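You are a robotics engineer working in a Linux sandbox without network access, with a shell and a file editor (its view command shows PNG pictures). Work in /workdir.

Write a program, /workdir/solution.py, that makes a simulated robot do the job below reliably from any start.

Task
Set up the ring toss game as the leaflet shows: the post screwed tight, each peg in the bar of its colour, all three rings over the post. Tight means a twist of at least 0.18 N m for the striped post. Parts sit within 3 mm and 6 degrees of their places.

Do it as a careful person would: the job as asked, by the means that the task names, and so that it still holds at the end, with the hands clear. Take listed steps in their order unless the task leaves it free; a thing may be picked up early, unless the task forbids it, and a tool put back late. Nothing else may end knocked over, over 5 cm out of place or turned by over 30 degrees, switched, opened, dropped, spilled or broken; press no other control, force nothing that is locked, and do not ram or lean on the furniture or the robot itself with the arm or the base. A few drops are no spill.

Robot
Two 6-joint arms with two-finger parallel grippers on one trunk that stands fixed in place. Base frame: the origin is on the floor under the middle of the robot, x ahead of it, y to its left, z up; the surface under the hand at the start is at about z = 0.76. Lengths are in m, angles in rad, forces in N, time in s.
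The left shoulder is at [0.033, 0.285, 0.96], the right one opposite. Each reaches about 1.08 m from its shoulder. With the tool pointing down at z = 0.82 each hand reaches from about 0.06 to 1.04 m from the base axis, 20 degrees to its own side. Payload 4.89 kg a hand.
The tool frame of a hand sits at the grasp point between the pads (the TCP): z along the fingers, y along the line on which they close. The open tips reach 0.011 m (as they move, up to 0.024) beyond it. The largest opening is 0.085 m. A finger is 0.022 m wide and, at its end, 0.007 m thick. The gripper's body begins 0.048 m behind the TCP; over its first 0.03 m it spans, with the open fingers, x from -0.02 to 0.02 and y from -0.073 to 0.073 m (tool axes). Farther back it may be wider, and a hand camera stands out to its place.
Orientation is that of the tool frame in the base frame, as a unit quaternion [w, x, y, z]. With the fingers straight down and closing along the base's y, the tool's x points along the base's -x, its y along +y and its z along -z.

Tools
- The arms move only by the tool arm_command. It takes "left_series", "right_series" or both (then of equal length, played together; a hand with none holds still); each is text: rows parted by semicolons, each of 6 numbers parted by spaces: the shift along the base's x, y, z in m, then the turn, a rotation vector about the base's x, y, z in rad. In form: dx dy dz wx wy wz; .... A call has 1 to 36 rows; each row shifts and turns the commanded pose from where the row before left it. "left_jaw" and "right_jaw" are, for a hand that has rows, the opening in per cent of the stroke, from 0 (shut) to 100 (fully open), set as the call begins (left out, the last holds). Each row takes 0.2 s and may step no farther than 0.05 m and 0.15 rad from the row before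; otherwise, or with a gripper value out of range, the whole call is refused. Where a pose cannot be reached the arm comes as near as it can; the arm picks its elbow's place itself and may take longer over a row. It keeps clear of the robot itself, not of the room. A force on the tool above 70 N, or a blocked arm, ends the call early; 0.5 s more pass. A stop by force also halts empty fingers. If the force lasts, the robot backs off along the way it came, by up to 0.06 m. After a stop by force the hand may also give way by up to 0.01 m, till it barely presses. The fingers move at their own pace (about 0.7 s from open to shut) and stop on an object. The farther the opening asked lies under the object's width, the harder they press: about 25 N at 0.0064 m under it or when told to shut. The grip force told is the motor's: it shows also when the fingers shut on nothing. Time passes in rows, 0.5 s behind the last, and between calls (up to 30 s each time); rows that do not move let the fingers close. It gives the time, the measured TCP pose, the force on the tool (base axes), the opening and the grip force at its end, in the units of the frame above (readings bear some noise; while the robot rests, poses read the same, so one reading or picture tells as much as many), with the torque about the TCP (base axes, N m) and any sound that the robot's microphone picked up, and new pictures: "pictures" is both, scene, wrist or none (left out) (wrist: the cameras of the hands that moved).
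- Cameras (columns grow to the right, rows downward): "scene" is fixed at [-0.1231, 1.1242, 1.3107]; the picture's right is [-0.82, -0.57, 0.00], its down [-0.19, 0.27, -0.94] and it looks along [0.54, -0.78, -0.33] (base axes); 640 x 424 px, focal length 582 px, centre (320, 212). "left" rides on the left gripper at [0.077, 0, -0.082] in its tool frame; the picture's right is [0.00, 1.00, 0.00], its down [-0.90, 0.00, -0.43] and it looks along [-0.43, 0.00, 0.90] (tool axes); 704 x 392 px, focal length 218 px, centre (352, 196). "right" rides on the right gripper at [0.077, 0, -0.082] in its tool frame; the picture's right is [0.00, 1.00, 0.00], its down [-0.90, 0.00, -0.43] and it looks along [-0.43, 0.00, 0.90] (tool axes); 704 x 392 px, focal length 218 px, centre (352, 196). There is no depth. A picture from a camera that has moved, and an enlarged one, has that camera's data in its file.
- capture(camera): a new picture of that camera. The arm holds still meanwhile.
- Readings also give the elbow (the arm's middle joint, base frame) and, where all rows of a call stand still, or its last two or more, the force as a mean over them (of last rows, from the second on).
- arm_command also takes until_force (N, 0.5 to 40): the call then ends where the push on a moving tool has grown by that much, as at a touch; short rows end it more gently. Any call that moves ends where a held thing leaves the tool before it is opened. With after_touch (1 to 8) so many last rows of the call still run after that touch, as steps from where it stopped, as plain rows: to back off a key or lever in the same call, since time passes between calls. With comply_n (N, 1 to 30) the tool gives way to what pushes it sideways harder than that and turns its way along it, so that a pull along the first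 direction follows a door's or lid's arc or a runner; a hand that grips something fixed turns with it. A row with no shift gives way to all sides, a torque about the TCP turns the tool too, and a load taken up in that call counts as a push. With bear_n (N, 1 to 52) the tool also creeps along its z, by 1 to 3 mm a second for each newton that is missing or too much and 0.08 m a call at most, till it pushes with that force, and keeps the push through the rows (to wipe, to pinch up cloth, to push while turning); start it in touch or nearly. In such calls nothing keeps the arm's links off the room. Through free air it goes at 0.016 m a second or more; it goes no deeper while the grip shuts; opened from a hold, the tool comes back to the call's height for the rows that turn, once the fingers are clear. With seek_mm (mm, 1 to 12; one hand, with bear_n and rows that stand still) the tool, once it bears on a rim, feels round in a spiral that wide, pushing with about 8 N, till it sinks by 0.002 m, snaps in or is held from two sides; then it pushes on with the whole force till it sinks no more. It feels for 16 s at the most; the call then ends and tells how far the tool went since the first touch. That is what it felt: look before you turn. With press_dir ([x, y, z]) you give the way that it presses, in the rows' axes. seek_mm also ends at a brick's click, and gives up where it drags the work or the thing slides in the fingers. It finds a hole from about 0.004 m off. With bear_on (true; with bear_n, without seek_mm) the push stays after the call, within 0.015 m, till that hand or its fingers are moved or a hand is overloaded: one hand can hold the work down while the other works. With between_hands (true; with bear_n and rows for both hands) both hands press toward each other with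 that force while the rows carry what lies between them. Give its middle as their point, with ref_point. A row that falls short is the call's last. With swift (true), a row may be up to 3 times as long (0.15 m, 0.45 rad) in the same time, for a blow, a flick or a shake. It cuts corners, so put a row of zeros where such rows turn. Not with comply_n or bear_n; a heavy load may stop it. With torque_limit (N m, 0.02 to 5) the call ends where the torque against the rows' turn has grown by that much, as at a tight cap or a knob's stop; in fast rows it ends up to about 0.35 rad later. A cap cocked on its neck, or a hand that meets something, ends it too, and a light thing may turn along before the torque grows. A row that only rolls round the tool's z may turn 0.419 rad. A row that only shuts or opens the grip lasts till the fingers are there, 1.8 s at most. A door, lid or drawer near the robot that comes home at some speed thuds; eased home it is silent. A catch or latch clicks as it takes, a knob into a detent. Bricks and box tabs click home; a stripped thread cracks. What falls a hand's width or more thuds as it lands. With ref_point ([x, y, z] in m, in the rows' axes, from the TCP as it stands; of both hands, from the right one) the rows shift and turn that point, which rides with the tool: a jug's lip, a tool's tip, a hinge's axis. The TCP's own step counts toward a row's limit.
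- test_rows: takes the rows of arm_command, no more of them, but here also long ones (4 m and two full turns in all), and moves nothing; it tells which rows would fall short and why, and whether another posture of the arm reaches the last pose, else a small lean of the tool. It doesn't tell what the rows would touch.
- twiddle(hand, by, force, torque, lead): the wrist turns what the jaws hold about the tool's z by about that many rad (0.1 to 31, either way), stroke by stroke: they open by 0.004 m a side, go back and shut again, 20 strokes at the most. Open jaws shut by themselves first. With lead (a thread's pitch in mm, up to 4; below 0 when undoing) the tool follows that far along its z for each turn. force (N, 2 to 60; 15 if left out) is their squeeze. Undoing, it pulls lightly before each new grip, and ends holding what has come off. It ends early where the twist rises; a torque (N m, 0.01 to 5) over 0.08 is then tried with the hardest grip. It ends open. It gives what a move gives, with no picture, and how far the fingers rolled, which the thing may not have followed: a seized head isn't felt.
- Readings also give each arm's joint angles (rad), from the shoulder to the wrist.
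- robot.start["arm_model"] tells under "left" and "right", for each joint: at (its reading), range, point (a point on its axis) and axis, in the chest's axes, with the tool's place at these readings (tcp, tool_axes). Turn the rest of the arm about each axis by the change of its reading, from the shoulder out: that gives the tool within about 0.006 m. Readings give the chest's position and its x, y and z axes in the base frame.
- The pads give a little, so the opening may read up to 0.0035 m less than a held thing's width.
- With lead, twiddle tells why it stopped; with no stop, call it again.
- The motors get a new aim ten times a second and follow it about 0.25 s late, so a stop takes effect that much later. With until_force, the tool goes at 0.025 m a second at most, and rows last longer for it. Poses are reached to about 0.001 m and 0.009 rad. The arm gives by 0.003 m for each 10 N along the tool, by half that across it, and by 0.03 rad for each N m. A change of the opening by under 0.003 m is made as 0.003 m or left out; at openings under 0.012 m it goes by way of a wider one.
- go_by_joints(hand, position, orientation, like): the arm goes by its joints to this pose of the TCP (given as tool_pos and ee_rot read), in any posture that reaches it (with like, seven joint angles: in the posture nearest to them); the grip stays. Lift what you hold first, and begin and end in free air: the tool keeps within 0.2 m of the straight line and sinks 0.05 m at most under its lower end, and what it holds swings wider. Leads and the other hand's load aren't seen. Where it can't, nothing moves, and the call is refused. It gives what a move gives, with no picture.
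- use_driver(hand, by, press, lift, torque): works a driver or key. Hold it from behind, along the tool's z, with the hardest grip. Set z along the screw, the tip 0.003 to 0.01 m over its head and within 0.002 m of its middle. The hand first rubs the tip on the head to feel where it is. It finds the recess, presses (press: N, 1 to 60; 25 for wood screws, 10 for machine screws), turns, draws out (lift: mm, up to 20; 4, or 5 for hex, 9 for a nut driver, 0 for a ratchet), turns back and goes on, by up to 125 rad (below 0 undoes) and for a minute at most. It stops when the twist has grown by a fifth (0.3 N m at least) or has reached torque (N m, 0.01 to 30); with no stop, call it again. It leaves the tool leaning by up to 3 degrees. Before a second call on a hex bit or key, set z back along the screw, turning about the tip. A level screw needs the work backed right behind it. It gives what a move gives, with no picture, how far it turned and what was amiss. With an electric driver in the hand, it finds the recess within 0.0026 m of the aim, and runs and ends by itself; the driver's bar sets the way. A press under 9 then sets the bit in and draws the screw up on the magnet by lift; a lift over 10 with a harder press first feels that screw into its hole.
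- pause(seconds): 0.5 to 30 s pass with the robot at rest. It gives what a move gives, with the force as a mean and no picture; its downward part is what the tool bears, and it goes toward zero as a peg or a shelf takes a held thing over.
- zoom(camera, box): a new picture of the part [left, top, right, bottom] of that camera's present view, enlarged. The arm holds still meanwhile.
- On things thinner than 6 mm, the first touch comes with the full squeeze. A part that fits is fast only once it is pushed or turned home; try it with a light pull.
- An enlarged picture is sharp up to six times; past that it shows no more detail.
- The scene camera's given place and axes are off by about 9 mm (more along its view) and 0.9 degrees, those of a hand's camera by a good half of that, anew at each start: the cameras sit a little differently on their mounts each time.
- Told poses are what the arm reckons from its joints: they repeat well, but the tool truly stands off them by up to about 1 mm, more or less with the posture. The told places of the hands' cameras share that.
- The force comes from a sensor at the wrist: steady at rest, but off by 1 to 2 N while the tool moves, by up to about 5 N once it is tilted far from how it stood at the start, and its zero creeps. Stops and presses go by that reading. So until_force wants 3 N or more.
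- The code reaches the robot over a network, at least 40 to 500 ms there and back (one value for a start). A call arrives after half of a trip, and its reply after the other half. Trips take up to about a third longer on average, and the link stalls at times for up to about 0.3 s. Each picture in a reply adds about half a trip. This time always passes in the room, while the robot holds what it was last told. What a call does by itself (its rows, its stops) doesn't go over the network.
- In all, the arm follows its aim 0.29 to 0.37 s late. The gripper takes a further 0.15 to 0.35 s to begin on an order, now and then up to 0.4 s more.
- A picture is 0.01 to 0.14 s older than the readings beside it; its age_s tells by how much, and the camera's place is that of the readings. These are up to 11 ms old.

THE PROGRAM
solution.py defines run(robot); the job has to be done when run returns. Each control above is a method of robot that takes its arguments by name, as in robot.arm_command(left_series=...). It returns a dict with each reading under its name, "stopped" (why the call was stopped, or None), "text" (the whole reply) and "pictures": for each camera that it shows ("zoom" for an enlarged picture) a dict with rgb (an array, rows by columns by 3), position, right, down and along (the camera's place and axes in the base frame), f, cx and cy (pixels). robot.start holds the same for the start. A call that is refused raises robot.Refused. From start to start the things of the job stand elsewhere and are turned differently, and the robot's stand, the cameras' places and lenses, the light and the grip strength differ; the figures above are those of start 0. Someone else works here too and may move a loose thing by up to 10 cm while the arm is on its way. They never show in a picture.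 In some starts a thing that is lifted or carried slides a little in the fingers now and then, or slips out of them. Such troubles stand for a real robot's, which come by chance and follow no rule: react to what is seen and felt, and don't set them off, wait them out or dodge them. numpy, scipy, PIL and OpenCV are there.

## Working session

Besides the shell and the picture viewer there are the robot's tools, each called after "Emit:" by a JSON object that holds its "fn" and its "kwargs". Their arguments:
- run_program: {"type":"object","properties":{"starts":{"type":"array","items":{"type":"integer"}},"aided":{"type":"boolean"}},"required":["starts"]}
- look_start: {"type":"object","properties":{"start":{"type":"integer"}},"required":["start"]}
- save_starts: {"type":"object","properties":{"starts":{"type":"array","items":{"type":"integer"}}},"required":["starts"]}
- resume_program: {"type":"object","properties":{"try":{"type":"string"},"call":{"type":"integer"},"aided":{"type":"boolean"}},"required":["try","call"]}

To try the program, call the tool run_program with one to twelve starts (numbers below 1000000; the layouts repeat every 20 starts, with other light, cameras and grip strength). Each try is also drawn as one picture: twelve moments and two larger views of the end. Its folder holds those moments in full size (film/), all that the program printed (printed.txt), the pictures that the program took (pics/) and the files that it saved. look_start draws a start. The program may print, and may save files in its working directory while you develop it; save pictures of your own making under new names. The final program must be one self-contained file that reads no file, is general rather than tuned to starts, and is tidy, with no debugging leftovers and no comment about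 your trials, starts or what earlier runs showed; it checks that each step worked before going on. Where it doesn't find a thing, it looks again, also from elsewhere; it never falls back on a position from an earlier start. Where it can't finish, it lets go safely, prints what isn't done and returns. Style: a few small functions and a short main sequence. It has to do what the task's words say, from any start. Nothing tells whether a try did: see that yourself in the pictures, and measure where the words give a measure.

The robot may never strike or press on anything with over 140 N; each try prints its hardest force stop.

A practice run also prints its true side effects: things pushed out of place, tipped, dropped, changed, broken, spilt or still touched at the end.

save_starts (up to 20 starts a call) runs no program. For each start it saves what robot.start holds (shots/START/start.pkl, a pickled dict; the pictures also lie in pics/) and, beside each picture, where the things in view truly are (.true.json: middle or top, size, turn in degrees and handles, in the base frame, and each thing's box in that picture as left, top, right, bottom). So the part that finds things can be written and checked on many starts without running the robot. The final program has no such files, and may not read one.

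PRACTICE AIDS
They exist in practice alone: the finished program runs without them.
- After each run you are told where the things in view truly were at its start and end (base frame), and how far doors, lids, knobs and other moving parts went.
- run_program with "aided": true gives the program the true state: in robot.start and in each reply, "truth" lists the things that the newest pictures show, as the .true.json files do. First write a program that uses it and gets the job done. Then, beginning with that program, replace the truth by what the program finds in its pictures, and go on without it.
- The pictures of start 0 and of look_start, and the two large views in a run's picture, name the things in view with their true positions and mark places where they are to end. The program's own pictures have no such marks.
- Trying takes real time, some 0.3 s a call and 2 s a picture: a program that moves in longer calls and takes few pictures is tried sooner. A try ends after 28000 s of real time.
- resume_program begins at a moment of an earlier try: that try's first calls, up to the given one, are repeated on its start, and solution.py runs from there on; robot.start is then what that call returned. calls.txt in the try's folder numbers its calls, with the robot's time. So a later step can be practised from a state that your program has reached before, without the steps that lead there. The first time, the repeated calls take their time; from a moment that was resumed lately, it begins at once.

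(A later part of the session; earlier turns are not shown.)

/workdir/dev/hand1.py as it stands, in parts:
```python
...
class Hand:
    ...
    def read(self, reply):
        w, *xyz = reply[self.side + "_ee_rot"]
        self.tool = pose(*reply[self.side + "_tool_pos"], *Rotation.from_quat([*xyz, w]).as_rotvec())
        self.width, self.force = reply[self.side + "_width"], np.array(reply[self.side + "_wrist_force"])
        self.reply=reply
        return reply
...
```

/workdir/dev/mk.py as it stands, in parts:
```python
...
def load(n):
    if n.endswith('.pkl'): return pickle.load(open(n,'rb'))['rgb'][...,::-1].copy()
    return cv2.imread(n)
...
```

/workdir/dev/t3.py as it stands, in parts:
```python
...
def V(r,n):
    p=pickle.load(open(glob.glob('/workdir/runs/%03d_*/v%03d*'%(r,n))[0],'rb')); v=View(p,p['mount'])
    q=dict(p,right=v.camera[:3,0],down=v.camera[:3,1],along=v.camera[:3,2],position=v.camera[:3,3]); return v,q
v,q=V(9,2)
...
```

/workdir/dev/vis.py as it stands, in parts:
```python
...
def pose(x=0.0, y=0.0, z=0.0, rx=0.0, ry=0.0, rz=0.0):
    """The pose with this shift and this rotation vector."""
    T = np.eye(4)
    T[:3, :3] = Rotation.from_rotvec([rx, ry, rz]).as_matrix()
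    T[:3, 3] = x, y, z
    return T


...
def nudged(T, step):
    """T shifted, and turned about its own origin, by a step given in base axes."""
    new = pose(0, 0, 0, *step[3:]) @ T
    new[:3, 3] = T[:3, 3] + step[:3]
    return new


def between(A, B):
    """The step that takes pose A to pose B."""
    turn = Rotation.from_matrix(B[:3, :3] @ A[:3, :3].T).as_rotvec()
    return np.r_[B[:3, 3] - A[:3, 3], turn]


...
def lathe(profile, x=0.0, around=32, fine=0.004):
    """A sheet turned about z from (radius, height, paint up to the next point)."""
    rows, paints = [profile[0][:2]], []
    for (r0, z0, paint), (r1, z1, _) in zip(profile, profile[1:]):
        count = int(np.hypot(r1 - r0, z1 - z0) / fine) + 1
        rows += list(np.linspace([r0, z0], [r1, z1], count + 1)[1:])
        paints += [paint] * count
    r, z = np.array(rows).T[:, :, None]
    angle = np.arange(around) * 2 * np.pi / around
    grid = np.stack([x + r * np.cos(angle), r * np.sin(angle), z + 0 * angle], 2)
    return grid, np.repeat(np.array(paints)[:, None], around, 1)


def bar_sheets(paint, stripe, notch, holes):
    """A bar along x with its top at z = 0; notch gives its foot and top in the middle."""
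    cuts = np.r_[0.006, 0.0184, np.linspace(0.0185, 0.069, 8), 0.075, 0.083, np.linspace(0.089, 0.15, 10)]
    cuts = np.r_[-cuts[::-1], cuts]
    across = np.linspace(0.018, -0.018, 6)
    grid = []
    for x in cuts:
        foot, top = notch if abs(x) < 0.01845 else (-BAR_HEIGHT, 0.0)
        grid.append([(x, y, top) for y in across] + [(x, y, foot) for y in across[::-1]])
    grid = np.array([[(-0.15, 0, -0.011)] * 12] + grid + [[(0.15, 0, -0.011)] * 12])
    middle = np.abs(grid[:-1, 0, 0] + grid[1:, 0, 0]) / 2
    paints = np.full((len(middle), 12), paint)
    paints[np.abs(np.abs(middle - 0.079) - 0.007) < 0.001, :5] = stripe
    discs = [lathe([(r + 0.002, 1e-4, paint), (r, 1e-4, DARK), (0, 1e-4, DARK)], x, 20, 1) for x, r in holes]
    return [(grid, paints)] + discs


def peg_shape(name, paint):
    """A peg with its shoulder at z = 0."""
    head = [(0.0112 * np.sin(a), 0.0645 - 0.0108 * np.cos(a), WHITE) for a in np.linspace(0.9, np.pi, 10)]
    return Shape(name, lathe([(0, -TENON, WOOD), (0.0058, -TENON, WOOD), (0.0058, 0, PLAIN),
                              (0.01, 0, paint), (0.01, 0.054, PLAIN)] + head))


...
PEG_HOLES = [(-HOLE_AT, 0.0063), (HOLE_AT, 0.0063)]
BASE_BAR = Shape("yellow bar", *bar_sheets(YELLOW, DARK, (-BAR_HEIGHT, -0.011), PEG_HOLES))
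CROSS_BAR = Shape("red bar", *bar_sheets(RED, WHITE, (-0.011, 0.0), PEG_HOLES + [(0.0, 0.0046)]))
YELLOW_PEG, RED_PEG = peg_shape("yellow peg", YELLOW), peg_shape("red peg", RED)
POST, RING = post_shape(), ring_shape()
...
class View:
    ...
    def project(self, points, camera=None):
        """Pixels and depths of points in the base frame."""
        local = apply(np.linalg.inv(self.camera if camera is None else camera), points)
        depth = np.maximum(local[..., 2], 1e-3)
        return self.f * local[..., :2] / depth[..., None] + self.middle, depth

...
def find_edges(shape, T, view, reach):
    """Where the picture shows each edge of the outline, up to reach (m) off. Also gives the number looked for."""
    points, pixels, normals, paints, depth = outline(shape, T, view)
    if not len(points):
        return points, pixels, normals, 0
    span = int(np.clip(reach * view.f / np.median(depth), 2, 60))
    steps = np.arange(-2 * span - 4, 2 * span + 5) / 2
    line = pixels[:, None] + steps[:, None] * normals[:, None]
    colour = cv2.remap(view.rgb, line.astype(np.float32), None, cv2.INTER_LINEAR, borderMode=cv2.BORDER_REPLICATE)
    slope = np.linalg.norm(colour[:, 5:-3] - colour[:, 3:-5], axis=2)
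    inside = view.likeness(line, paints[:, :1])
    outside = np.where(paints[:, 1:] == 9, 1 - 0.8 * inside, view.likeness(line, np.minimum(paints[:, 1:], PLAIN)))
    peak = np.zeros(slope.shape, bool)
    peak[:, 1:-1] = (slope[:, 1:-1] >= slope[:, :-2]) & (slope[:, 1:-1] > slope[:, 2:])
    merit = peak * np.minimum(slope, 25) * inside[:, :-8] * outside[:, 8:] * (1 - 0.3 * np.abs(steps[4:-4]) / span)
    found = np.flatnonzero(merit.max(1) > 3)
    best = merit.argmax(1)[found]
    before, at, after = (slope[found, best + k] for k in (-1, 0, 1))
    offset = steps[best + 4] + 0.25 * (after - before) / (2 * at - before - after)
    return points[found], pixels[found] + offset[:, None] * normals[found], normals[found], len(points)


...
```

View /workdir/dev/a.png

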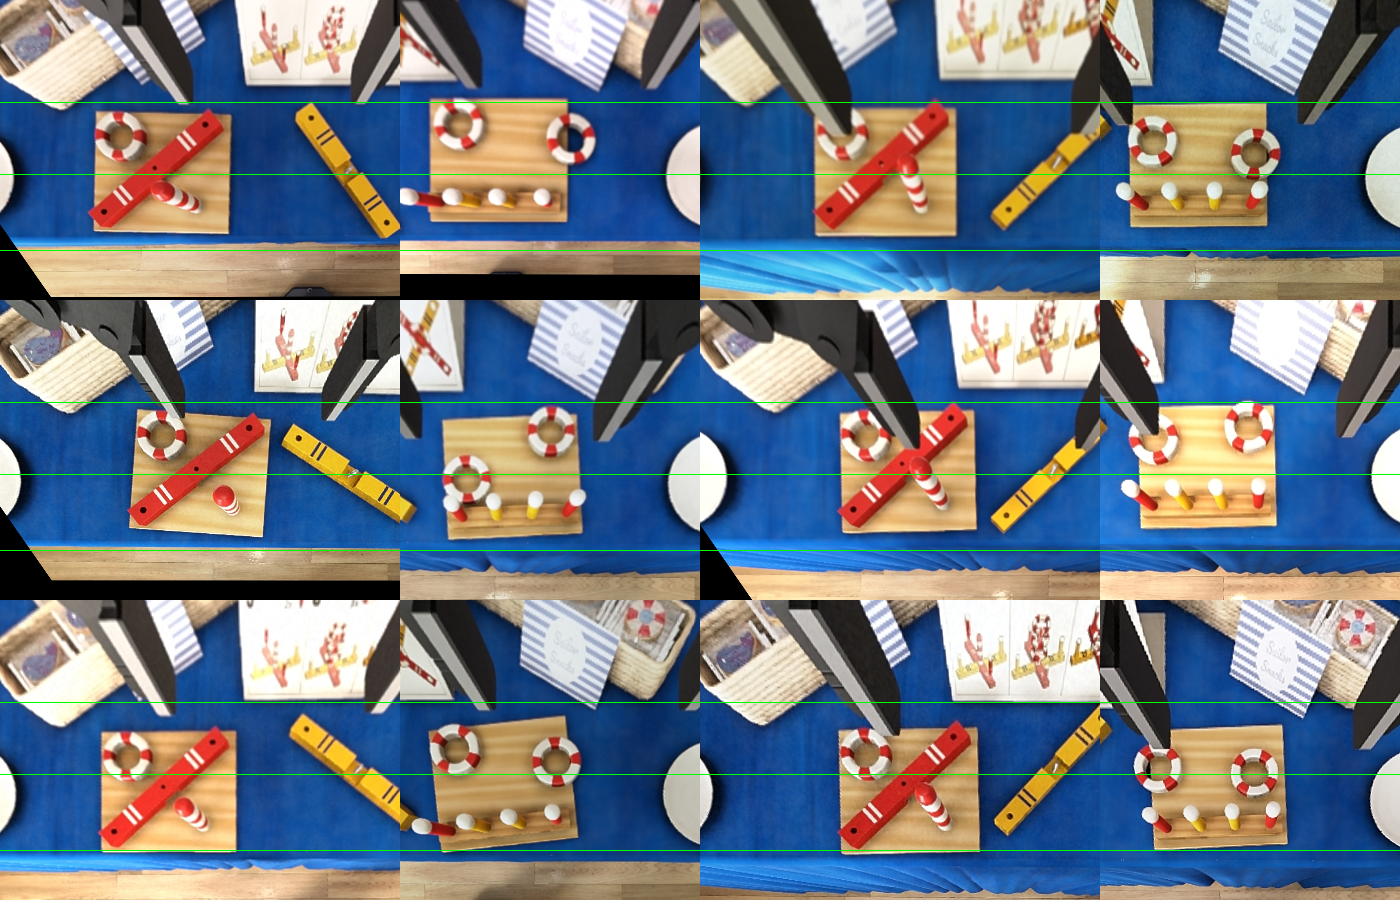

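```bash
mkdir -p /workdir/src; cd /workdir/src; cat > a_vis.py <<'E'
"""Sets up the ring toss game: the red bar, the post, the four pegs and the three rings.

Each part is found by its paints in the hand cameras' pictures and measured by fitting a model to its edges.
"""
import cv2
import numpy as np
from scipy.linalg import block_diag
from scipy.spatial import cKDTree
from scipy.spatial.transform import Rotation

# ---------------------------------------------------------------- poses (4 x 4 matrices)


def pose(x=0.0, y=0.0, z=0.0, rx=0.0, ry=0.0, rz=0.0):
    """The pose with this shift and this rotation vector."""
    T = np.eye(4)
    T[:3, :3] = Rotation.from_rotvec([rx, ry, rz]).as_matrix()
    T[:3, 3] = x, y, z
    return T


inv, norm = np.linalg.inv, np.linalg.norm
DOWN = pose(ry=np.pi)


def unit(v):
    return v / (norm(v, axis=-1, keepdims=True) + 1e-12)


def apply(T, points):
    return np.asarray(points) @ T[:3, :3].T + T[:3, 3]


def nudged(T, step):
    """T shifted, and turned about its own origin, by a step given in base axes."""
    new = pose(0, 0, 0, *step[3:]) @ T
    new[:3, 3] = T[:3, 3] + step[:3]
    return new


def between(A, B):
    """The step that takes pose A to pose B."""
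    return np.r_[B[:3, 3] - A[:3, 3], Rotation.from_matrix(B[:3, :3] @ A[:3, :3].T).as_rotvec()]


def distance(A, B):
    return norm(A[:3, 3] - B[:3, 3])


def raised(T, height):
    return pose(z=height) @ T


def heading(T):
    return np.arctan2(T[1, 0], T[0, 0])


def tilt(T):
    return np.arccos(np.clip(T[2, 2], -1, 1))


def level(T, yaw):
    """The upright pose at T's place with this heading."""
    return pose(*T[:3, 3], rz=yaw)


def turns(count, whole=2 * np.pi):
    return [pose(rz=whole * k / count) for k in range(count)]


# ---------------------------------------------------------------- shapes of the parts and of the gripper

RED, YELLOW, WHITE, DARK, WOOD, PLAIN, BEHIND = range(7)
TABLE, BOARD, RACK = 0.76, 0.769, 0.789
BAR_HEIGHT, HOLE_AT, STUD, TENON = 0.022, 0.126, 0.013, 0.016
POST_HEIGHT, RING_RADIUS, RING_WALL, RING_HEIGHT = 0.119, 0.037, 0.0184, 0.017


class Shape:
    """A painted mesh, made of closed sheets of four-sided faces, with the ways it stands and lies about."""

    def __init__(self, name, sheets, stands=(), lies=()):
        self.name, self.stands, self.lies = name, list(stands), list(lies)
        quads, paints, ends, sides = [], [], [], []
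        for grid, paint in sheets:
            rolled = np.roll(grid, -1, axis=1)
            face = sum(map(len, quads)) + np.arange(paint.size).reshape(paint.shape)
            quads.append(np.stack([grid[:-1], rolled[:-1], rolled[1:], grid[1:]], 2).reshape(-1, 4, 3))
            paints.append(paint.ravel())
            ends += [np.stack([grid[:-1], grid[1:]], 2), np.stack([grid[1:-1], rolled[1:-1]], 2)]
            sides += [np.stack([face, np.roll(face, 1, axis=1)], 2), np.stack([face[:-1], face[1:]], 2)]
        self.quads, self.paint = np.concatenate(quads), np.concatenate(paints)
        self.ends = np.concatenate([e.reshape(-1, 2, 3) for e in ends])
        self.sides = np.concatenate([s.reshape(-1, 2) for s in sides])
        self.centre = self.quads.mean(1)
        self.normal = unit(np.cross(self.quads[:, 2] - self.quads[:, 0], self.quads[:, 3] - self.quads[:, 1]))
        corners = self.quads.reshape(-1, 3)
        self.points = corners[np.unique(np.rint(corners / 0.005), axis=0, return_index=True)[1]]
        self.middle = (corners.min(0) + corners.max(0)) / 2


def lathe(profile, x=0.0, around=32, fine=0.004):
    """A sheet turned about z from (radius, height, paint up to the next point)."""
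    rows, paints = [profile[0][:2]], []
    for (r0, z0, paint), (r1, z1, _) in zip(profile, profile[1:]):
        count = int(np.hypot(r1 - r0, z1 - z0) / fine) + 1
        rows += list(np.linspace([r0, z0], [r1, z1], count + 1)[1:])
        paints += [paint] * count
    r, z = np.array(rows).T[:, :, None]
    angle = np.arange(around) * 2 * np.pi / around
    grid = np.stack([x + r * np.cos(angle), r * np.sin(angle), z + 0 * angle], 2)
    return grid, np.repeat(np.array(paints)[:, None], around, 1)


def bar_sheets(paint, stripe, notch, holes=()):
    """A bar along x with its top at z = 0; notch gives its foot and top in the middle."""
    cuts = np.r_[0.006, 0.0184, np.linspace(0.0185, 0.069, 8), 0.075, 0.083, np.linspace(0.089, 0.15, 10)]
    across, grid = np.linspace(0.018, -0.018, 6), []
    for x in np.r_[-cuts[::-1], cuts]:
        foot, top = notch if abs(x) < 0.01845 else (-BAR_HEIGHT, 0.0)
        grid.append([(x, y, top) for y in across] + [(x, y, foot) for y in across[::-1]])
    grid = np.array([[(-0.15, 0, -0.011)] * 12] + grid + [[(0.15, 0, -0.011)] * 12])
    middle = np.abs(grid[:-1, 0, 0] + grid[1:, 0, 0]) / 2
    paints = np.full((len(middle), 12), paint)
    paints[np.abs(np.abs(middle - 0.079) - 0.007) < 0.001, :5] = stripe
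    holes = [(-HOLE_AT, 0.0063), (HOLE_AT, 0.0063), *holes]
    return [(grid, paints)] + [lathe([(r + 0.002, 1e-4, paint), (r, 1e-4, DARK), (0, 1e-4, DARK)], x, 20, 1)
                               for x, r in holes]


def lying(radius):
    """The ways a round part lies on its side."""
    return [pose(z=TABLE + 0.004 + radius) @ turn @ pose(ry=np.pi / 2) for turn in turns(48)]


def peg_shape(name, paint):
    """A peg with its shoulder at z = 0."""
    shaft = [(0, -TENON, WOOD), (0.0058, -TENON, WOOD), (0.0058, 0, PLAIN), (0.01, 0, paint), (0.01, 0.055, PLAIN)]
    head = [(0.012 * np.sin(a), 0.064 - 0.012 * np.cos(a), WHITE) for a in np.linspace(0.9, np.pi, 10)]
    return Shape(name, [lathe(shaft + head)], [pose(z=RACK)], lying(0.01))


def post_shape():
    """The post with its foot at z = 0."""
    bands = [(0.0145, 0.02 * k, RED if k % 2 else WHITE) for k in range(6)]
    top = [(0.0145, 0.108, RED), (0.009, 0.1175, RED), (0, POST_HEIGHT, RED)]
    return Shape("post", [lathe([(0, 0, PLAIN)] + bands + top)], [pose(z=BOARD)], lying(0.0145))


def ring_shape():
    """A ring about z with its middle at z = 0; its wall is a rounded square."""
    angle = np.linspace(-np.pi / 2, 1.5 * np.pi, 25)
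    wall = np.stack([np.cos(angle), np.sin(angle)], 1)
    wall *= np.sum(np.abs(wall) ** 3.5, 1, keepdims=True) ** (-1 / 3.5) * [RING_WALL / 2, RING_HEIGHT / 2]
    grid, paint = lathe([(RING_RADIUS + r, z, WHITE) for r, z in wall], around=48)
    paint[:, np.arange(48) % 12 < 4] = RED
    return Shape("ring", [(grid, paint)], [pose(z=BOARD + RING_HEIGHT / 2) @ turn for turn in turns(9, np.pi / 2)])


ACROSS = pose(rz=np.pi / 2)
YELLOW_SHEETS = bar_sheets(YELLOW, DARK, (-BAR_HEIGHT, -0.011))
RED_SHEETS = bar_sheets(RED, WHITE, (-0.011, 0.0), [(0.0, 0.0046)])
YELLOW_BAR = Shape("yellow bar", YELLOW_SHEETS, [pose(z=TABLE + BAR_HEIGHT) @ turn for turn in turns(45, np.pi)])
RED_BAR = Shape("red bar", RED_SHEETS, [pose(z=BOARD + BAR_HEIGHT) @ turn for turn in turns(45, np.pi)])
CROSS = Shape("cross", YELLOW_SHEETS + [(apply(ACROSS, grid), paint) for grid, paint in RED_SHEETS],
              YELLOW_BAR.stands)
YELLOW_PEG, RED_PEG = peg_shape("yellow peg", YELLOW), peg_shape("red peg", RED)
POST, RING = post_shape(), ring_shape()


def gripper_boxes(opening):
    """The low and high corners of boxes round the fingers, the linkage, the camera and the wrist, in tool axes."""
    o = opening / 2
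    finger = np.array([[(-0.011, o, -0.014), (0.011, o + 0.007, 0.024)],
                       [(-0.011, o, -0.02), (0.011, o + 0.015, 0.017)],
                       [(-0.016, o, -0.04), (0.016, o + 0.035, -0.017)]])
    body = [[(-0.02, -0.07, -0.105), (0.02, 0.07, -0.04)], [(-0.056, -0.015, -0.125), (0, 0.015, -0.087)],
            [(0, -0.015, -0.13), (0.1, 0.015, -0.085)], [(-0.04, -0.04, -0.3), (0.04, 0.04, -0.105)]]
    return np.concatenate([finger, np.sort(finger * [1, -1, 1], 1), body])


# ---------------------------------------------------------------- seeing


def ramp(value, low, high):
    return np.clip((value - low) / (high - low), 0, 1)


def camera_pose(picture):
    T = np.eye(4)
    T[:3] = np.array([picture[key] for key in ("right", "down", "along", "position")]).T
    return T


class View:
    """A hand camera's picture with its pose and, for each paint, how much each pixel looks like it."""

    def __init__(self, picture, mount, tool, opening):
        self.told, self.tool, self.boxes = camera_pose(picture), tool, gripper_boxes(opening)[:7]
        self.camera = self.told @ mount
        self.f, self.middle = picture["f"], np.array([picture["cx"], picture["cy"]]) - 0.5
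        self.rgb = cv2.GaussianBlur(picture["rgb"].astype(np.float32), (0, 0), 0.7)
        self.last = np.array(self.rgb.shape[1::-1]) - 1
        r, g, b = self.rgb.transpose(2, 0, 1) + 4
        most, least = np.maximum(np.maximum(r, g), b), np.minimum(np.minimum(r, g), b)
        self.paints = np.stack([
            ramp((r - g) / most, 0.35, 0.55) * ramp((g - b) / most, 0.3, 0.2),
            ramp((g - b) / most, 0.36, 0.5),
            ramp(least / most, 0.55, 0.72) * ramp(most, 60, 100),
            ramp(most / cv2.dilate(most, np.ones((11, 11))), 0.85, 0.65),
            ramp((r - b) / most, 0.1, 0.25) * ramp((r - g) / most, 0.5, 0.4),
            0 * r, 0 * r], 2)

    def project(self, points, camera=None):
        """Pixels and depths of points in the base frame."""
        local = apply(inv(self.camera if camera is None else camera), points)
        depth = np.maximum(local[..., 2], 1e-3)
        return self.f * local[..., :2] / depth[..., None] + self.middle, depth

    def holds(self, pixels, border=0):
        return np.all((pixels >= border) & (pixels <= self.last - border), axis=-1)

    def hides(self, points):
        """Which of the points lie behind the gripper."""
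        eye = apply(inv(self.tool), self.camera[:3, 3])
        rays = apply(inv(self.tool), points) - eye + 1e-9
        cuts = np.sort((self.boxes - eye) / rays[:, None, None], 2)
        enter, leave = cuts[:, :, 0].max(2), cuts[:, :, 1].min(2)
        return np.any((enter < leave) & (enter < 0.97) & (leave > 0), 1)

    def likeness(self, pixels, paint):
        col, row = np.clip(np.rint(pixels), 0, self.last).astype(int).T
        return self.paints[row.T, col.T, paint]


def outline(shape, T, view):
    """The unhidden edges of a shape: points on it, their pixels, normals there, paints on both sides, depths."""
    front = np.sum(shape.normal * (apply(inv(T), view.camera[:3, 3]) - shape.centre), 1) > 0
    corners, depths = view.project(apply(T, shape.quads))
    nearest = np.full(view.rgb.shape[:2], 9.0, np.float32)
    drawn = np.flatnonzero(front & view.holds(corners, -200).all(1))
    depth, polygons = depths.mean(1), np.rint(np.clip(corners, -999, 9999)).astype(np.int32)
    for face in drawn[np.argsort(-depth[drawn])]:
        cv2.fillConvexPoly(nearest, polygons[face], float(depth[face]))
    paints = np.where(front, shape.paint, BEHIND)[shape.sides]
    inner = np.take_along_axis(shape.sides, paints.argmin(1)[:, None], 1)[:, 0]
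    paints.sort(1)
    keep = (paints[:, 0] != paints[:, 1]) & (paints != PLAIN).all(1)
    ends, inner, paints = shape.ends[keep], inner[keep], paints[keep]
    points = ends.mean(1)
    tips, _ = view.project(apply(T, ends))
    pixels, depth = view.project(apply(T, points))
    normals = unit(tips[:, 1] - tips[:, 0]) @ [[0, 1], [-1, 0]]
    normals *= np.sign(np.sum(normals * (pixels - corners[inner].mean(1)), 1))[:, None]
    keep = view.holds(pixels, 3) & (norm(tips[:, 1] - tips[:, 0], axis=1) > 0.3) & ~view.hides(apply(T, points))
    col, row = np.rint(pixels[keep]).astype(int).T
    keep[keep] = nearest[row, col] > depth[keep] - 0.007
    return points[keep], pixels[keep], normals[keep], paints[keep], depth[keep]


def find_edges(shape, T, view, reach):
    """Where the picture shows each edge of the outline, up to reach (m) off. Also gives the number looked for."""
    points, pixels, normals, paints, depth = outline(shape, T, view)
    if not len(points):
        return points, pixels, normals, 0
    span = int(np.clip(reach * view.f / np.median(depth), 2, 60))
    steps = np.arange(-2 * span - 4, 2 * span + 5) / 2
    line = pixels[:, None] + steps[:, None] * normals[:, None]
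    colour = cv2.remap(view.rgb, line.astype(np.float32), None, cv2.INTER_LINEAR, borderMode=cv2.BORDER_REPLICATE)
    slope = norm(colour[:, 5:-3] - colour[:, 3:-5], axis=2)
    inside = view.likeness(line, paints[:, :1])
    outside = np.where(paints[:, 1:] == BEHIND, 1 - 0.8 * inside, view.likeness(line, paints[:, 1:]))
    peak = np.zeros(slope.shape, bool)
    peak[:, 1:-1] = (slope[:, 1:-1] >= slope[:, :-2]) & (slope[:, 1:-1] > slope[:, 2:])
    merit = peak * np.minimum(slope, 25) * inside[:, :-8] * outside[:, 8:] * (1 - 0.3 * np.abs(steps[4:-4]) / span)
    found = np.flatnonzero(merit.max(1) > 3)
    best = merit.argmax(1)[found]
    before, at, after = (slope[found, best + k] for k in (-1, 0, 1))
    offset = steps[best + 4] + 0.25 * (after - before) / (2 * at - before - after)
    return points[found], pixels[found] + offset[:, None] * normals[found], normals[found], len(points)


def fit(shape, guess, views, slack, reach=0.005, axes=np.eye(4)):
    """Fits a shape's pose to the edges in the views. Gives the pose and the share of its edges that agree.

    slack tells how far off the guess may be along and about the given axes. With six more numbers for the
    camera's mount, the views' cameras are corrected too.
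    """
    spread = block_diag(axes[:3, :3], axes[:3, :3], np.eye(len(slack) - 6)) * slack
    x = np.zeros(len(slack))

    def state(x):
        step = spread @ x
        return nudged(guess, step[:6]), [v.told @ pose(*step[6:]) if len(x) > 6 else v.camera for v in views]

    def misses(x):
        T, cameras = state(x)
        return np.concatenate([np.sum((view.project(apply(T, points), camera)[0] - pixels) * normals, 1)
                               for view, camera, (points, pixels, normals, _) in zip(views, cameras, edges)])

    T = guess
    for share in (1, 1, 0.6, 0.35, 0.2):
        edges = [find_edges(shape, T, view, max(share * reach, 0.0008)) for view in views]
        if sum(len(e[0]) for e in edges) < 12:
            return guess, 0.0
        for _ in range(4):
            miss = misses(x)
            weight = 0.3 / (1 + (miss / max(0.5, 1.5 * np.median(np.abs(miss)))) ** 2)
            slopes = np.stack([misses(x + 1e-3 * e) - miss for e in np.eye(len(x))], 1) * 1e3
            x -= np.linalg.solve(slopes.T * weight @ slopes + np.eye(len(x)), slopes.T * weight @ miss + x)
        T, cameras = state(x)
        for view, camera in zip(views, cameras):
            view.camera = camera
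    allowed = np.repeat([0.8 + 0.0004 * v.f / distance(v.camera, T) for v in views], [len(e[0]) for e in edges])
    return T, np.sum(np.abs(misses(x)) < allowed) / (sum(e[3] for e in edges) + 5)


def paint_match(shape, faces, lie, places, view):
    """For a shape in this lie at each of the places, the share of these faces that show their paint."""
    points = places[:, None] + apply(lie, shape.centre[faces])
    pixels, _ = view.project(points)
    seen = np.sum(unit(view.camera[:3, 3] - points) * (shape.normal[faces] @ lie[:3, :3].T), 2) > 0.1
    return np.sum(view.likeness(pixels, shape.paint[faces]) * view.holds(pixels) * seen, 1) / (seen.sum(1) + 0.5)


def candidates(shape, view, lies, low, high, count):
    """The poses, in the given lies anywhere between low and high (x, y), whose paints match best."""
    grid = np.stack(np.meshgrid(*(np.arange(a, b, 0.003) for a, b in zip(low, high)), [0.0]), -1).reshape(-1, 3)
    paints, found = sorted(set(shape.paint) - {WOOD, PLAIN}), []
    for lie in lies:
        facing = shape.normal @ lie[:3, :3].T @ unit(view.camera[:3, 3] - lie[:3, 3] - grid.mean(0))
        picks = [np.random.default_rng(0).choice(np.flatnonzero((shape.paint == paint) & (facing > -0.3)), 40)
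                 for paint in paints]
        pixels, _ = view.project(grid + apply(lie, shape.centre[max(picks[0], key=lambda face: facing[face])]))
        places, score = grid[view.holds(pixels) & (view.likeness(pixels, paints[0]) > 0.2)], 1.0
        for faces in picks:
            match = paint_match(shape, faces, lie, places, view)
            places, score = places[match > 0.25], (score * match)[match > 0.25]
        found += [(score[k], places[k], lie) for k in np.argsort(-score)[:200]]
    best = []
    for _, place, lie in sorted(found, key=lambda f: -f[0]):
        if len(best) < count and all(norm(place - other) > 0.015 for other, _ in best):
            best.append((place, lie))
    return [pose(*place) @ lie for place, lie in best]
E
cat > /workdir/dev/t9.py <<'E'
import pickle,json,glob,sys,time
exec(open('/workdir/src/a_vis.py').read())
np.set_printoptions(precision=1,suppress=True,linewidth=200)
def tool(s,side):
    w,*xyz=s[side+'_ee_rot']; return pose(*s[side+'_tool_pos'],*Rotation.from_quat([*xyz,w]).as_rotvec())
names={'yellow base bar':YELLOW_BAR,'red cross bar':RED_BAR,'striped post':POST,'red peg':RED_PEG,'yellow peg':YELLOW_PEG,'lifebuoy ring':RING}
for i in range(int(sys.argv[1]),20,2):
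    s=pickle.load(open(f'/workdir/shots/{i}/start.pkl','rb'))
    th=[t for f in glob.glob(f'/workdir/shots/{i}/pics/*.true.json') for t in json.load(open(f))['things']]
    c=[t for t in th if t['name']=='yellow base bar'][0]['centre']
    for side,which in (('left',['yellow base bar','red cross bar','striped post','lifebuoy ring']),('right',['red peg','yellow peg','lifebuoy ring'])):
        v=View(s['pictures'][side],np.eye(4),tool(s,side),0.085); out=[]; t0=time.time()
        for n in which:
            sh=names[n]; tr=np.array([t['centre'][:2] for t in th if t['name']==n])
            lo,hi=((0.4,-0.4),(0.95,0.4)) if sh is YELLOW_BAR else ((c[0]-0.2,0.0),(c[0]+0.14,0.65)) if side=='left' else ((c[0]-0.2,-0.65),(c[0]+0.14,0))
            o=[]
            for G in candidates(sh,v,sh.stands,lo,hi,3):
                T,sup=fit(sh,G,[v],[.01,.01,.01,.03,.03,.1],0.006); e=norm(tr-T[:2,3],axis=1).min()*1000
                if sup>0.2 or e<20: o.append(f'{sup:.2f}'+('' if e<20 else f'!{e:.0f}'))
            out.append(sh.name+':'+','.join(o))
        print(i,side[0],*out,f'{time.time()-t0:.1f}s')
E
cd /workdir/dev; (python3 t9.py 0 > o0.txt &  python3 t9.py 1 > o1.txt; wait); cat o0.txt o1.txt
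```

```text
0 l yellow bar:0.88,0.40!21 red bar:0.95 post:0.64,0.43!21,0.16 ring:0.72 2.0s
0 r red peg:0.58,0.90,0.59 yellow peg:0.69,0.78,0.14 ring:0.65,0.64 0.2s
2 l yellow bar:0.87,0.25!53,0.37!35 red bar:0.93,0.80 post:0.55,0.32 ring:0.74 1.7s
2 r red peg:0.74,0.30!126,0.28!167 yellow peg:0.86,0.86,0.32!240 ring:0.81,0.74,0.70 0.2s
4 l yellow bar:0.27,0.14 red bar:0.96 post:0.60,0.00,0.36!32 ring:0.00 1.6s
4 r red peg:0.62,0.70,0.30 yellow peg:0.67,0.68 ring:0.71,0.75 0.2s
6 l yellow bar:0.95,0.35!28 red bar:0.96,0.20!66 post:0.61,0.39 ring:0.72 1.8s
6 r red peg:0.83,0.51!88,0.28!84 yellow peg:0.21!265,0.22!259,0.89 ring:0.78,0.74 0.2s
8 l yellow bar:0.94,0.36 red bar:0.96 post:0.48 ring:0.77 1.7s
8 r red peg:0.84,0.71,0.24 yellow peg:0.88,0.90,0.21!242 ring:0.70,0.77,0.10 0.2s
10 l yellow bar:0.86,0.68,0.40!37 red bar:0.95 post:0.69,0.40,0.23!31 ring:0.62 1.5s
10 r red peg:0.70,0.65,0.28 yellow peg:0.80,0.83 ring:0.78,0.78,0.19 0.3s
12 l yellow bar:0.72,0.46 red bar:0.41 post:0.69 ring:0.20!105 1.5s
12 r red peg:0.66,0.67,0.32 yellow peg:0.65,0.85,0.21 ring:0.74,0.73 0.3s
14 l yellow bar:0.62,0.20 red bar:0.93,0.36!22,0.22 post:0.57,0.57!23,0.57 ring: 1.5s
14 r red peg:0.72,0.85,0.73 yellow peg:0.81,0.87,0.43!246 ring:0.65,0.75 0.2s
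16 l yellow bar:0.37!26,0.43 red bar:0.94,0.40,0.24!36 post:0.51,0.45 ring: 1.6s
16 r red peg:0.77,0.72,0.33!95 yellow peg:0.92,0.88,0.00 ring:0.72,0.69 0.2s
18 l yellow bar:0.94,0.16,0.31!43 red bar:0.95,0.39 post:0.65 ring:0.77 1.7s
18 r red peg:0.81,0.49!110,0.44!161 yellow peg:0.85,0.84 ring:0.94,0.74,0.18 0.2s
1 l yellow bar:0.35,0.36!24 red bar:0.74 post:0.52,0.39,0.00 ring: 1.9s
1 r red peg:0.67,0.75,0.26!98 yellow peg:0.83,0.80,0.26!176 ring:0.71,0.57 0.2s
3 l yellow bar:0.69,0.63 red bar:0.25!36 post:0.51,0.19,0.48 ring:0.56,0.57 1.4s
3 r red peg:0.66,0.00,0.00 yellow peg:0.75,0.65,0.34!23 ring:0.64,0.69 0.2s
5 l yellow bar:0.70,0.37!50 red bar:0.84,0.34 post:0.45,0.36!33 ring:0.00 1.7s
5 r red peg:0.73,0.79,0.28!111 yellow peg:0.91,0.85 ring:0.80,0.80,0.11 0.2s
7 l yellow bar:0.90,0.47,0.15 red bar:0.93,0.21!24,0.21!64 post:0.49,0.09 ring:0.79,0.12 1.6s
7 r red peg:0.76,0.90,0.38!86 yellow peg:0.91,0.86 ring:0.73,0.77 0.2s
9 l yellow bar:0.94,0.45,0.16 red bar:0.96,0.38 post:0.71,0.36,0.25!40 ring:0.67 1.8s
9 r red peg:0.72,0.73,0.38 yellow peg:0.92,0.88,0.20 ring:0.74,0.75 0.2s
11 l yellow bar:0.94,0.20,0.32!37 red bar:0.96,0.28!21 post:0.66,0.42 ring:0.79,0.33 1.6s
11 r red peg:0.83,0.80,0.43!68 yellow peg:0.90,0.89 ring:0.78,0.76 0.2s
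13 l yellow bar:0.87,0.21,0.32!39 red bar:0.96,0.47 post:0.67,0.47,0.00 ring:0.74 1.7s
13 r red peg:0.78,0.72 yellow peg:0.70,0.85 ring:0.76,0.42,0.30 0.3s
15 l yellow bar:0.84,0.30,0.19 red bar:0.91,0.24!21 post:0.58,0.34,0.20!36 ring:0.72 1.7s
15 r red peg:0.86,0.81,0.35!133 yellow peg:0.20!283 ring:0.82,0.80,0.16 0.2s
17 l yellow bar:0.79,0.39,0.46 red bar:0.92,0.33 post:0.58 ring:0.71,0.40 1.6s
17 r red peg:0.73,0.89,0.18 yellow peg:0.87,0.78,0.22!227 ring:0.81,0.77,0.17 0.2s
19 l yellow bar:0.91,0.45,0.20 red bar:0.96,0.41 post:0.63,0.48!22,0.30 ring:0.78,0.46 1.9s
19 r red peg:0.90,0.73,0.58!72 yellow peg:0.91,0.90,0.26!254 ring:0.76,0.78,0.14 0.2s
```

```bash
cd /workdir; ls runs/009_start2 runs/009_start2/film runs/009_start2/pics | head -60; cat runs/009_start2/calls.txt | tail -3; python3 - <<'E'
import pickle,numpy as np
from scipy.spatial.transform import Rotation
for i in range(0,20,3):
    s=pickle.load(open(f'/workdir/shots/{i}/start.pkl','rb'))
    for side in ('left','right'):
        w,*xyz=s[side+'_ee_rot']; R=Rotation.from_quat([*xyz,w]).as_matrix(); p=s['pictures'][side]
        print(i,side,np.round(R.T@(np.array(p['position'])-s[side+'_tool_pos']),4),np.round(R.T@p['along'],3),round(p['f'],1),p['cx'],p['cy'],p['rgb'].shape,s[side+'_tool_pos'])
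E
```

```text
runs/009_start2:
calls.txt
film
film.png
pics
printed.txt
solution.py
v001_cross.pkl
v002_ring.pkl
v003_ringheld.pkl
v004_over.pkl
v005_low.pkl
v006_rel.pkl
v007_ring.pkl
v008_ringheld.pkl
v009_over.pkl
v010_low.pkl
v011_rel.pkl

runs/009_start2/film:
00_301s.png
01_318s.png
02_338s.png
03_358s.png
04_380s.png
05_403s.png
06_448s.png
07_475s.png
08_500s.png
09_527s.png
10_559s.png
11_571s.png

runs/009_start2/pics:
165_zoom.json
165_zoom.png
167_zoom.json
167_zoom.png
174_right.json
174_right.png
176_right.json
176_right.png
178_right.json
178_right.png
183_right.json
183_right.png
187_zoom.json
187_zoom.png
193_right.json
193_right.png
195_right.json
195_right.png
198_right.json
198_right.png
203_right.json
203_right.png
167 567.5 s arm_command
168 567.8 s capture
169 570.5 s arm_command
0 left [ 0.0771 -0.0003 -0.0811] [-0.43   0.     0.903] 217.9 352.0 196.0 (392, 704, 3) [0.5832, 0.1782, 1.0497]
0 right [ 0.077   0.0015 -0.0814] [-0.43   0.     0.903] 217.9 352.0 196.0 (392, 704, 3) [0.6193, -0.3985, 1.022]
3 left [ 0.0762 -0.0002 -0.0791] [-0.429  0.001  0.903] 217.9 352.0 196.0 (392, 704, 3) [0.5466, 0.1255, 1.0548]
3 right [ 0.0778  0.0007 -0.0811] [-0.428  0.002  0.904] 217.9 352.0 196.0 (392, 704, 3) [0.5329, -0.386, 1.0081]
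6 left [ 0.077  -0.0005 -0.0811] [-0.43  -0.002  0.903] 217.9 352.0 196.0 (392, 704, 3) [0.5478, 0.1196, 1.0992]
6 right [ 0.0775  0.0014 -0.0809] [-0.43  -0.001  0.903] 217.9 352.0 196.0 (392, 704, 3) [0.5747, -0.3575, 1.0826]
9 left [ 0.0771  0.     -0.0806] [-0.431 -0.     0.902] 217.9 352.0 196.0 (392, 704, 3) [0.5978, 0.2098, 1.0056]
9 right [ 0.0775  0.0014 -0.0808] [-0.431  0.     0.902] 217.9 352.0 196.0 (392, 704, 3) [0.5423, -0.2747, 1.0715]
12 left [ 0.0774 -0.0002 -0.0811] [-0.431 -0.001  0.902] 217.9 352.0 196.0 (392, 704, 3) [0.5289, 0.1861, 1.0302]
12 right [ 0.0767  0.0015 -0.0807] [-0.432 -0.001  0.902] 217.9 352.0 196.0 (392, 704, 3) [0.5772, -0.2577, 1.0302]
15 left [ 0.0767 -0.0005 -0.0809] [-0.431  0.     0.902] 217.9 352.0 196.0 (392, 704, 3) [0.5559, 0.0698, 1.0932]
15 right [ 0.0786  0.0007 -0.0807] [-0.43  -0.     0.903] 217.9 352.0 196.0 (392, 704, 3) [0.6282, -0.357, 1.0422]
18 left [ 0.0771  0.0001 -0.081 ] [-0.432 -0.001  0.902] 217.9 352.0 196.0 (392, 704, 3) [0.5447, 0.1317, 1.1009]
18 right [ 0.0751  0.0002 -0.0807] [-0.431 -0.     0.902] 217.9 352.0 196.0 (392, 704, 3) [0.6572, -0.38, 1.0816]
```

```bash
cd /workdir; python3 - <<'E'
import pickle,glob,numpy as np
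np.set_printoptions(precision=4,suppress=True,linewidth=150)
from scipy.spatial.transform import Rotation
for r in ('004','006','009'):
  for f in sorted(glob.glob(f'runs/{r}*/v*.pkl')):
    p=pickle.load(open(f,'rb')); T=p['tool']
    print(f[5:8],f.split('/')[-1],p.get('side'),T[:3,:3].T@(np.array(p['position'])-T[:3,3]),T[:3,:3].T@p['along'],T[:3,:3].T@p['right'], round(np.degrees(np.arctan2(-T[1,0],-T[0,0]))))
s=pickle.load(open('shots/2/start.pkl','rb'))
for side in ('left','right'):
    w,*xyz=s[side+'_ee_rot']; R=Rotation.from_quat([*xyz,w]).as_matrix(); p=s['pictures'][side]
    print(side,np.round(R.T@(np.array(p['position'])-s[side+'_tool_pos']),4),np.round(R.T@p['along'],3), p['position'], p['along'])
E
```

```text
004 v001_cal.pkl left [ 0.0768  0.0001 -0.0809] [-0.4308 -0.0025  0.9024] [-0.0006  1.      0.0025] 0
004 v002_cal.pkl left [ 0.0765 -0.0001 -0.081 ] [-0.4323 -0.0005  0.9017] [0.0012 1.     0.0012] -57
004 v003_cal.pkl left [ 0.0769 -0.0004 -0.0812] [-0.427  -0.0022  0.9042] [-0.0003  1.      0.0024] 57
004 v004_red.pkl left [ 0.0766 -0.0001 -0.0807] [-0.4301 -0.0017  0.9028] [0.0007 1.     0.0023] 0
004 v005_held.pkl left [ 0.0767  0.0003 -0.0809] [-0.4323 -0.0009  0.9018] [0.0001 1.     0.0011] -51
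004 v006_held.pkl left [ 0.0766 -0.0005 -0.0813] [-0.4279 -0.0001  0.9038] [-0.0004  1.     -0.    ] 44
004 v007_held.pkl left [ 0.077  -0.0003 -0.0807] [-0.4288 -0.0015  0.9034] [-0.      1.0001  0.0016] 44
004 v008_held.pkl left [ 0.0767 -0.0002 -0.0807] [-0.4283 -0.0015  0.9037] [-0.0004  1.      0.0014] 44
004 v009_cross.pkl left [ 0.0768  0.0001 -0.0809] [-0.4276 -0.0022  0.9039] [-0.0005  0.9999  0.0021] 44
004 v010_post.pkl left [ 0.0767 -0.0002 -0.081 ] [-0.4301 -0.0029  0.9028] [0.0006 1.     0.0035] 0
004 v011_held.pkl left [ 0.0768 -0.     -0.0809] [-0.4298 -0.0026  0.9029] [0.0003 1.     0.0031] 0
004 v012_held.pkl left [ 0.0766 -0.     -0.0815] [-0.4294 -0.0025  0.9031] [0.0003 1.     0.0029] 0
004 v013_.pkl left [ 0.0766 -0.     -0.0815] [-0.4295 -0.0024  0.9031] [0.0003 1.     0.0028] 0
004 v014_poston.pkl left [ 0.0767 -0.     -0.0806] [-0.4307 -0.002   0.9025] [0.0004 1.     0.0023] 0
006 v001_cal.pkl right [ 0.0783 -0.0008 -0.0805] [-0.4304 -0.0017  0.9026] [0.0015 1.     0.0027] 0
006 v002_cal.pkl right [ 0.0784  0.0012 -0.0807] [-0.428  -0.0013  0.9038] [-0.0003  1.      0.0013] 57
006 v003_cal.pkl right [ 0.0774 -0.0018 -0.0807] [-0.4334 -0.0018  0.9013] [-0.0008  1.      0.0018] -57
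006 v004_held.pkl left [ 0.0763  0.0001 -0.0812] [-0.4288 -0.0025  0.9034] [0.     1.     0.0028] 0
006 v005_poston.pkl left [ 0.0764  0.0001 -0.0807] [-0.4302 -0.003   0.9027] [-0.0008  1.      0.003 ] -1
006 v006_tw.pkl left [ 0.0772 -0.0001 -0.0813] [-0.4312  0.0025  0.9023] [ 0.001   1.     -0.0023] -179
006 v007_tw.pkl left [ 0.0771  0.0004 -0.081 ] [-0.431   0.0021  0.9024] [-0.0002  1.     -0.0024] -179
006 v008_tw.pkl left [ 0.0765  0.0001 -0.081 ] [-0.4316 -0.0022  0.9021] [0.0002 1.     0.0026] -49
009 v001_cross.pkl right [ 0.0785 -0.0003 -0.0809] [-0.43   -0.0023  0.9029] [0.0001 1.     0.0025] 0
009 v002_ring.pkl right [ 0.0785 -0.0009 -0.0809] [-0.4294 -0.0035  0.9031] [-0.0014  1.      0.0032] 0
009 v003_ringheld.pkl right [ 0.076  -0.0018 -0.0814] [-0.4319  0.0014  0.9019] [ 0.0004  1.     -0.0013] -89
009 v004_over.pkl right [ 0.0756 -0.0015 -0.0816] [-0.4318  0.0022  0.902 ] [ 0.0007  1.0001 -0.0023] -114
009 v005_low.pkl right [ 0.0759 -0.0014 -0.0821] [-0.4315 -0.      0.9022] [0.0007 1.0001 0.0003] -115
009 v006_rel.pkl right [ 0.0757 -0.0013 -0.0816] [-0.4326 -0.001   0.9016] [0.0006 1.     0.0013] -114
009 v007_ring.pkl right [ 0.0787 -0.0007 -0.0806] [-0.4301 -0.0017  0.9028] [0.0013 1.     0.0025] 0
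009 v008_ringheld.pkl right [ 0.0757 -0.0015 -0.0818] [-0.4319 -0.0004  0.9019] [-0.0004  1.      0.0003] -90
009 v009_over.pkl right [ 0.0756 -0.0014 -0.0818] [-0.434   0.0003  0.901 ] [0.0007 1.     0.0001] -114
009 v010_low.pkl right [ 0.0759 -0.0014 -0.0819] [-0.4334  0.0014  0.9013] [ 0.0015  1.     -0.0008] -114
009 v011_rel.pkl right [ 0.0758 -0.0014 -0.0816] [-0.4338  0.0004  0.901 ] [ 0.0005  1.     -0.0001] -114
left [ 0.0766  0.     -0.0808] [-0.429 -0.002  0.904] [0.4776 0.083  1.182 ] [ 0.4286 -0.0025 -0.9035]
right [ 0.0784 -0.0005 -0.0807] [-0.429 -0.002  0.903] [ 0.5927 -0.4481  1.1366] [ 0.4311 -0.0022 -0.9023]
```

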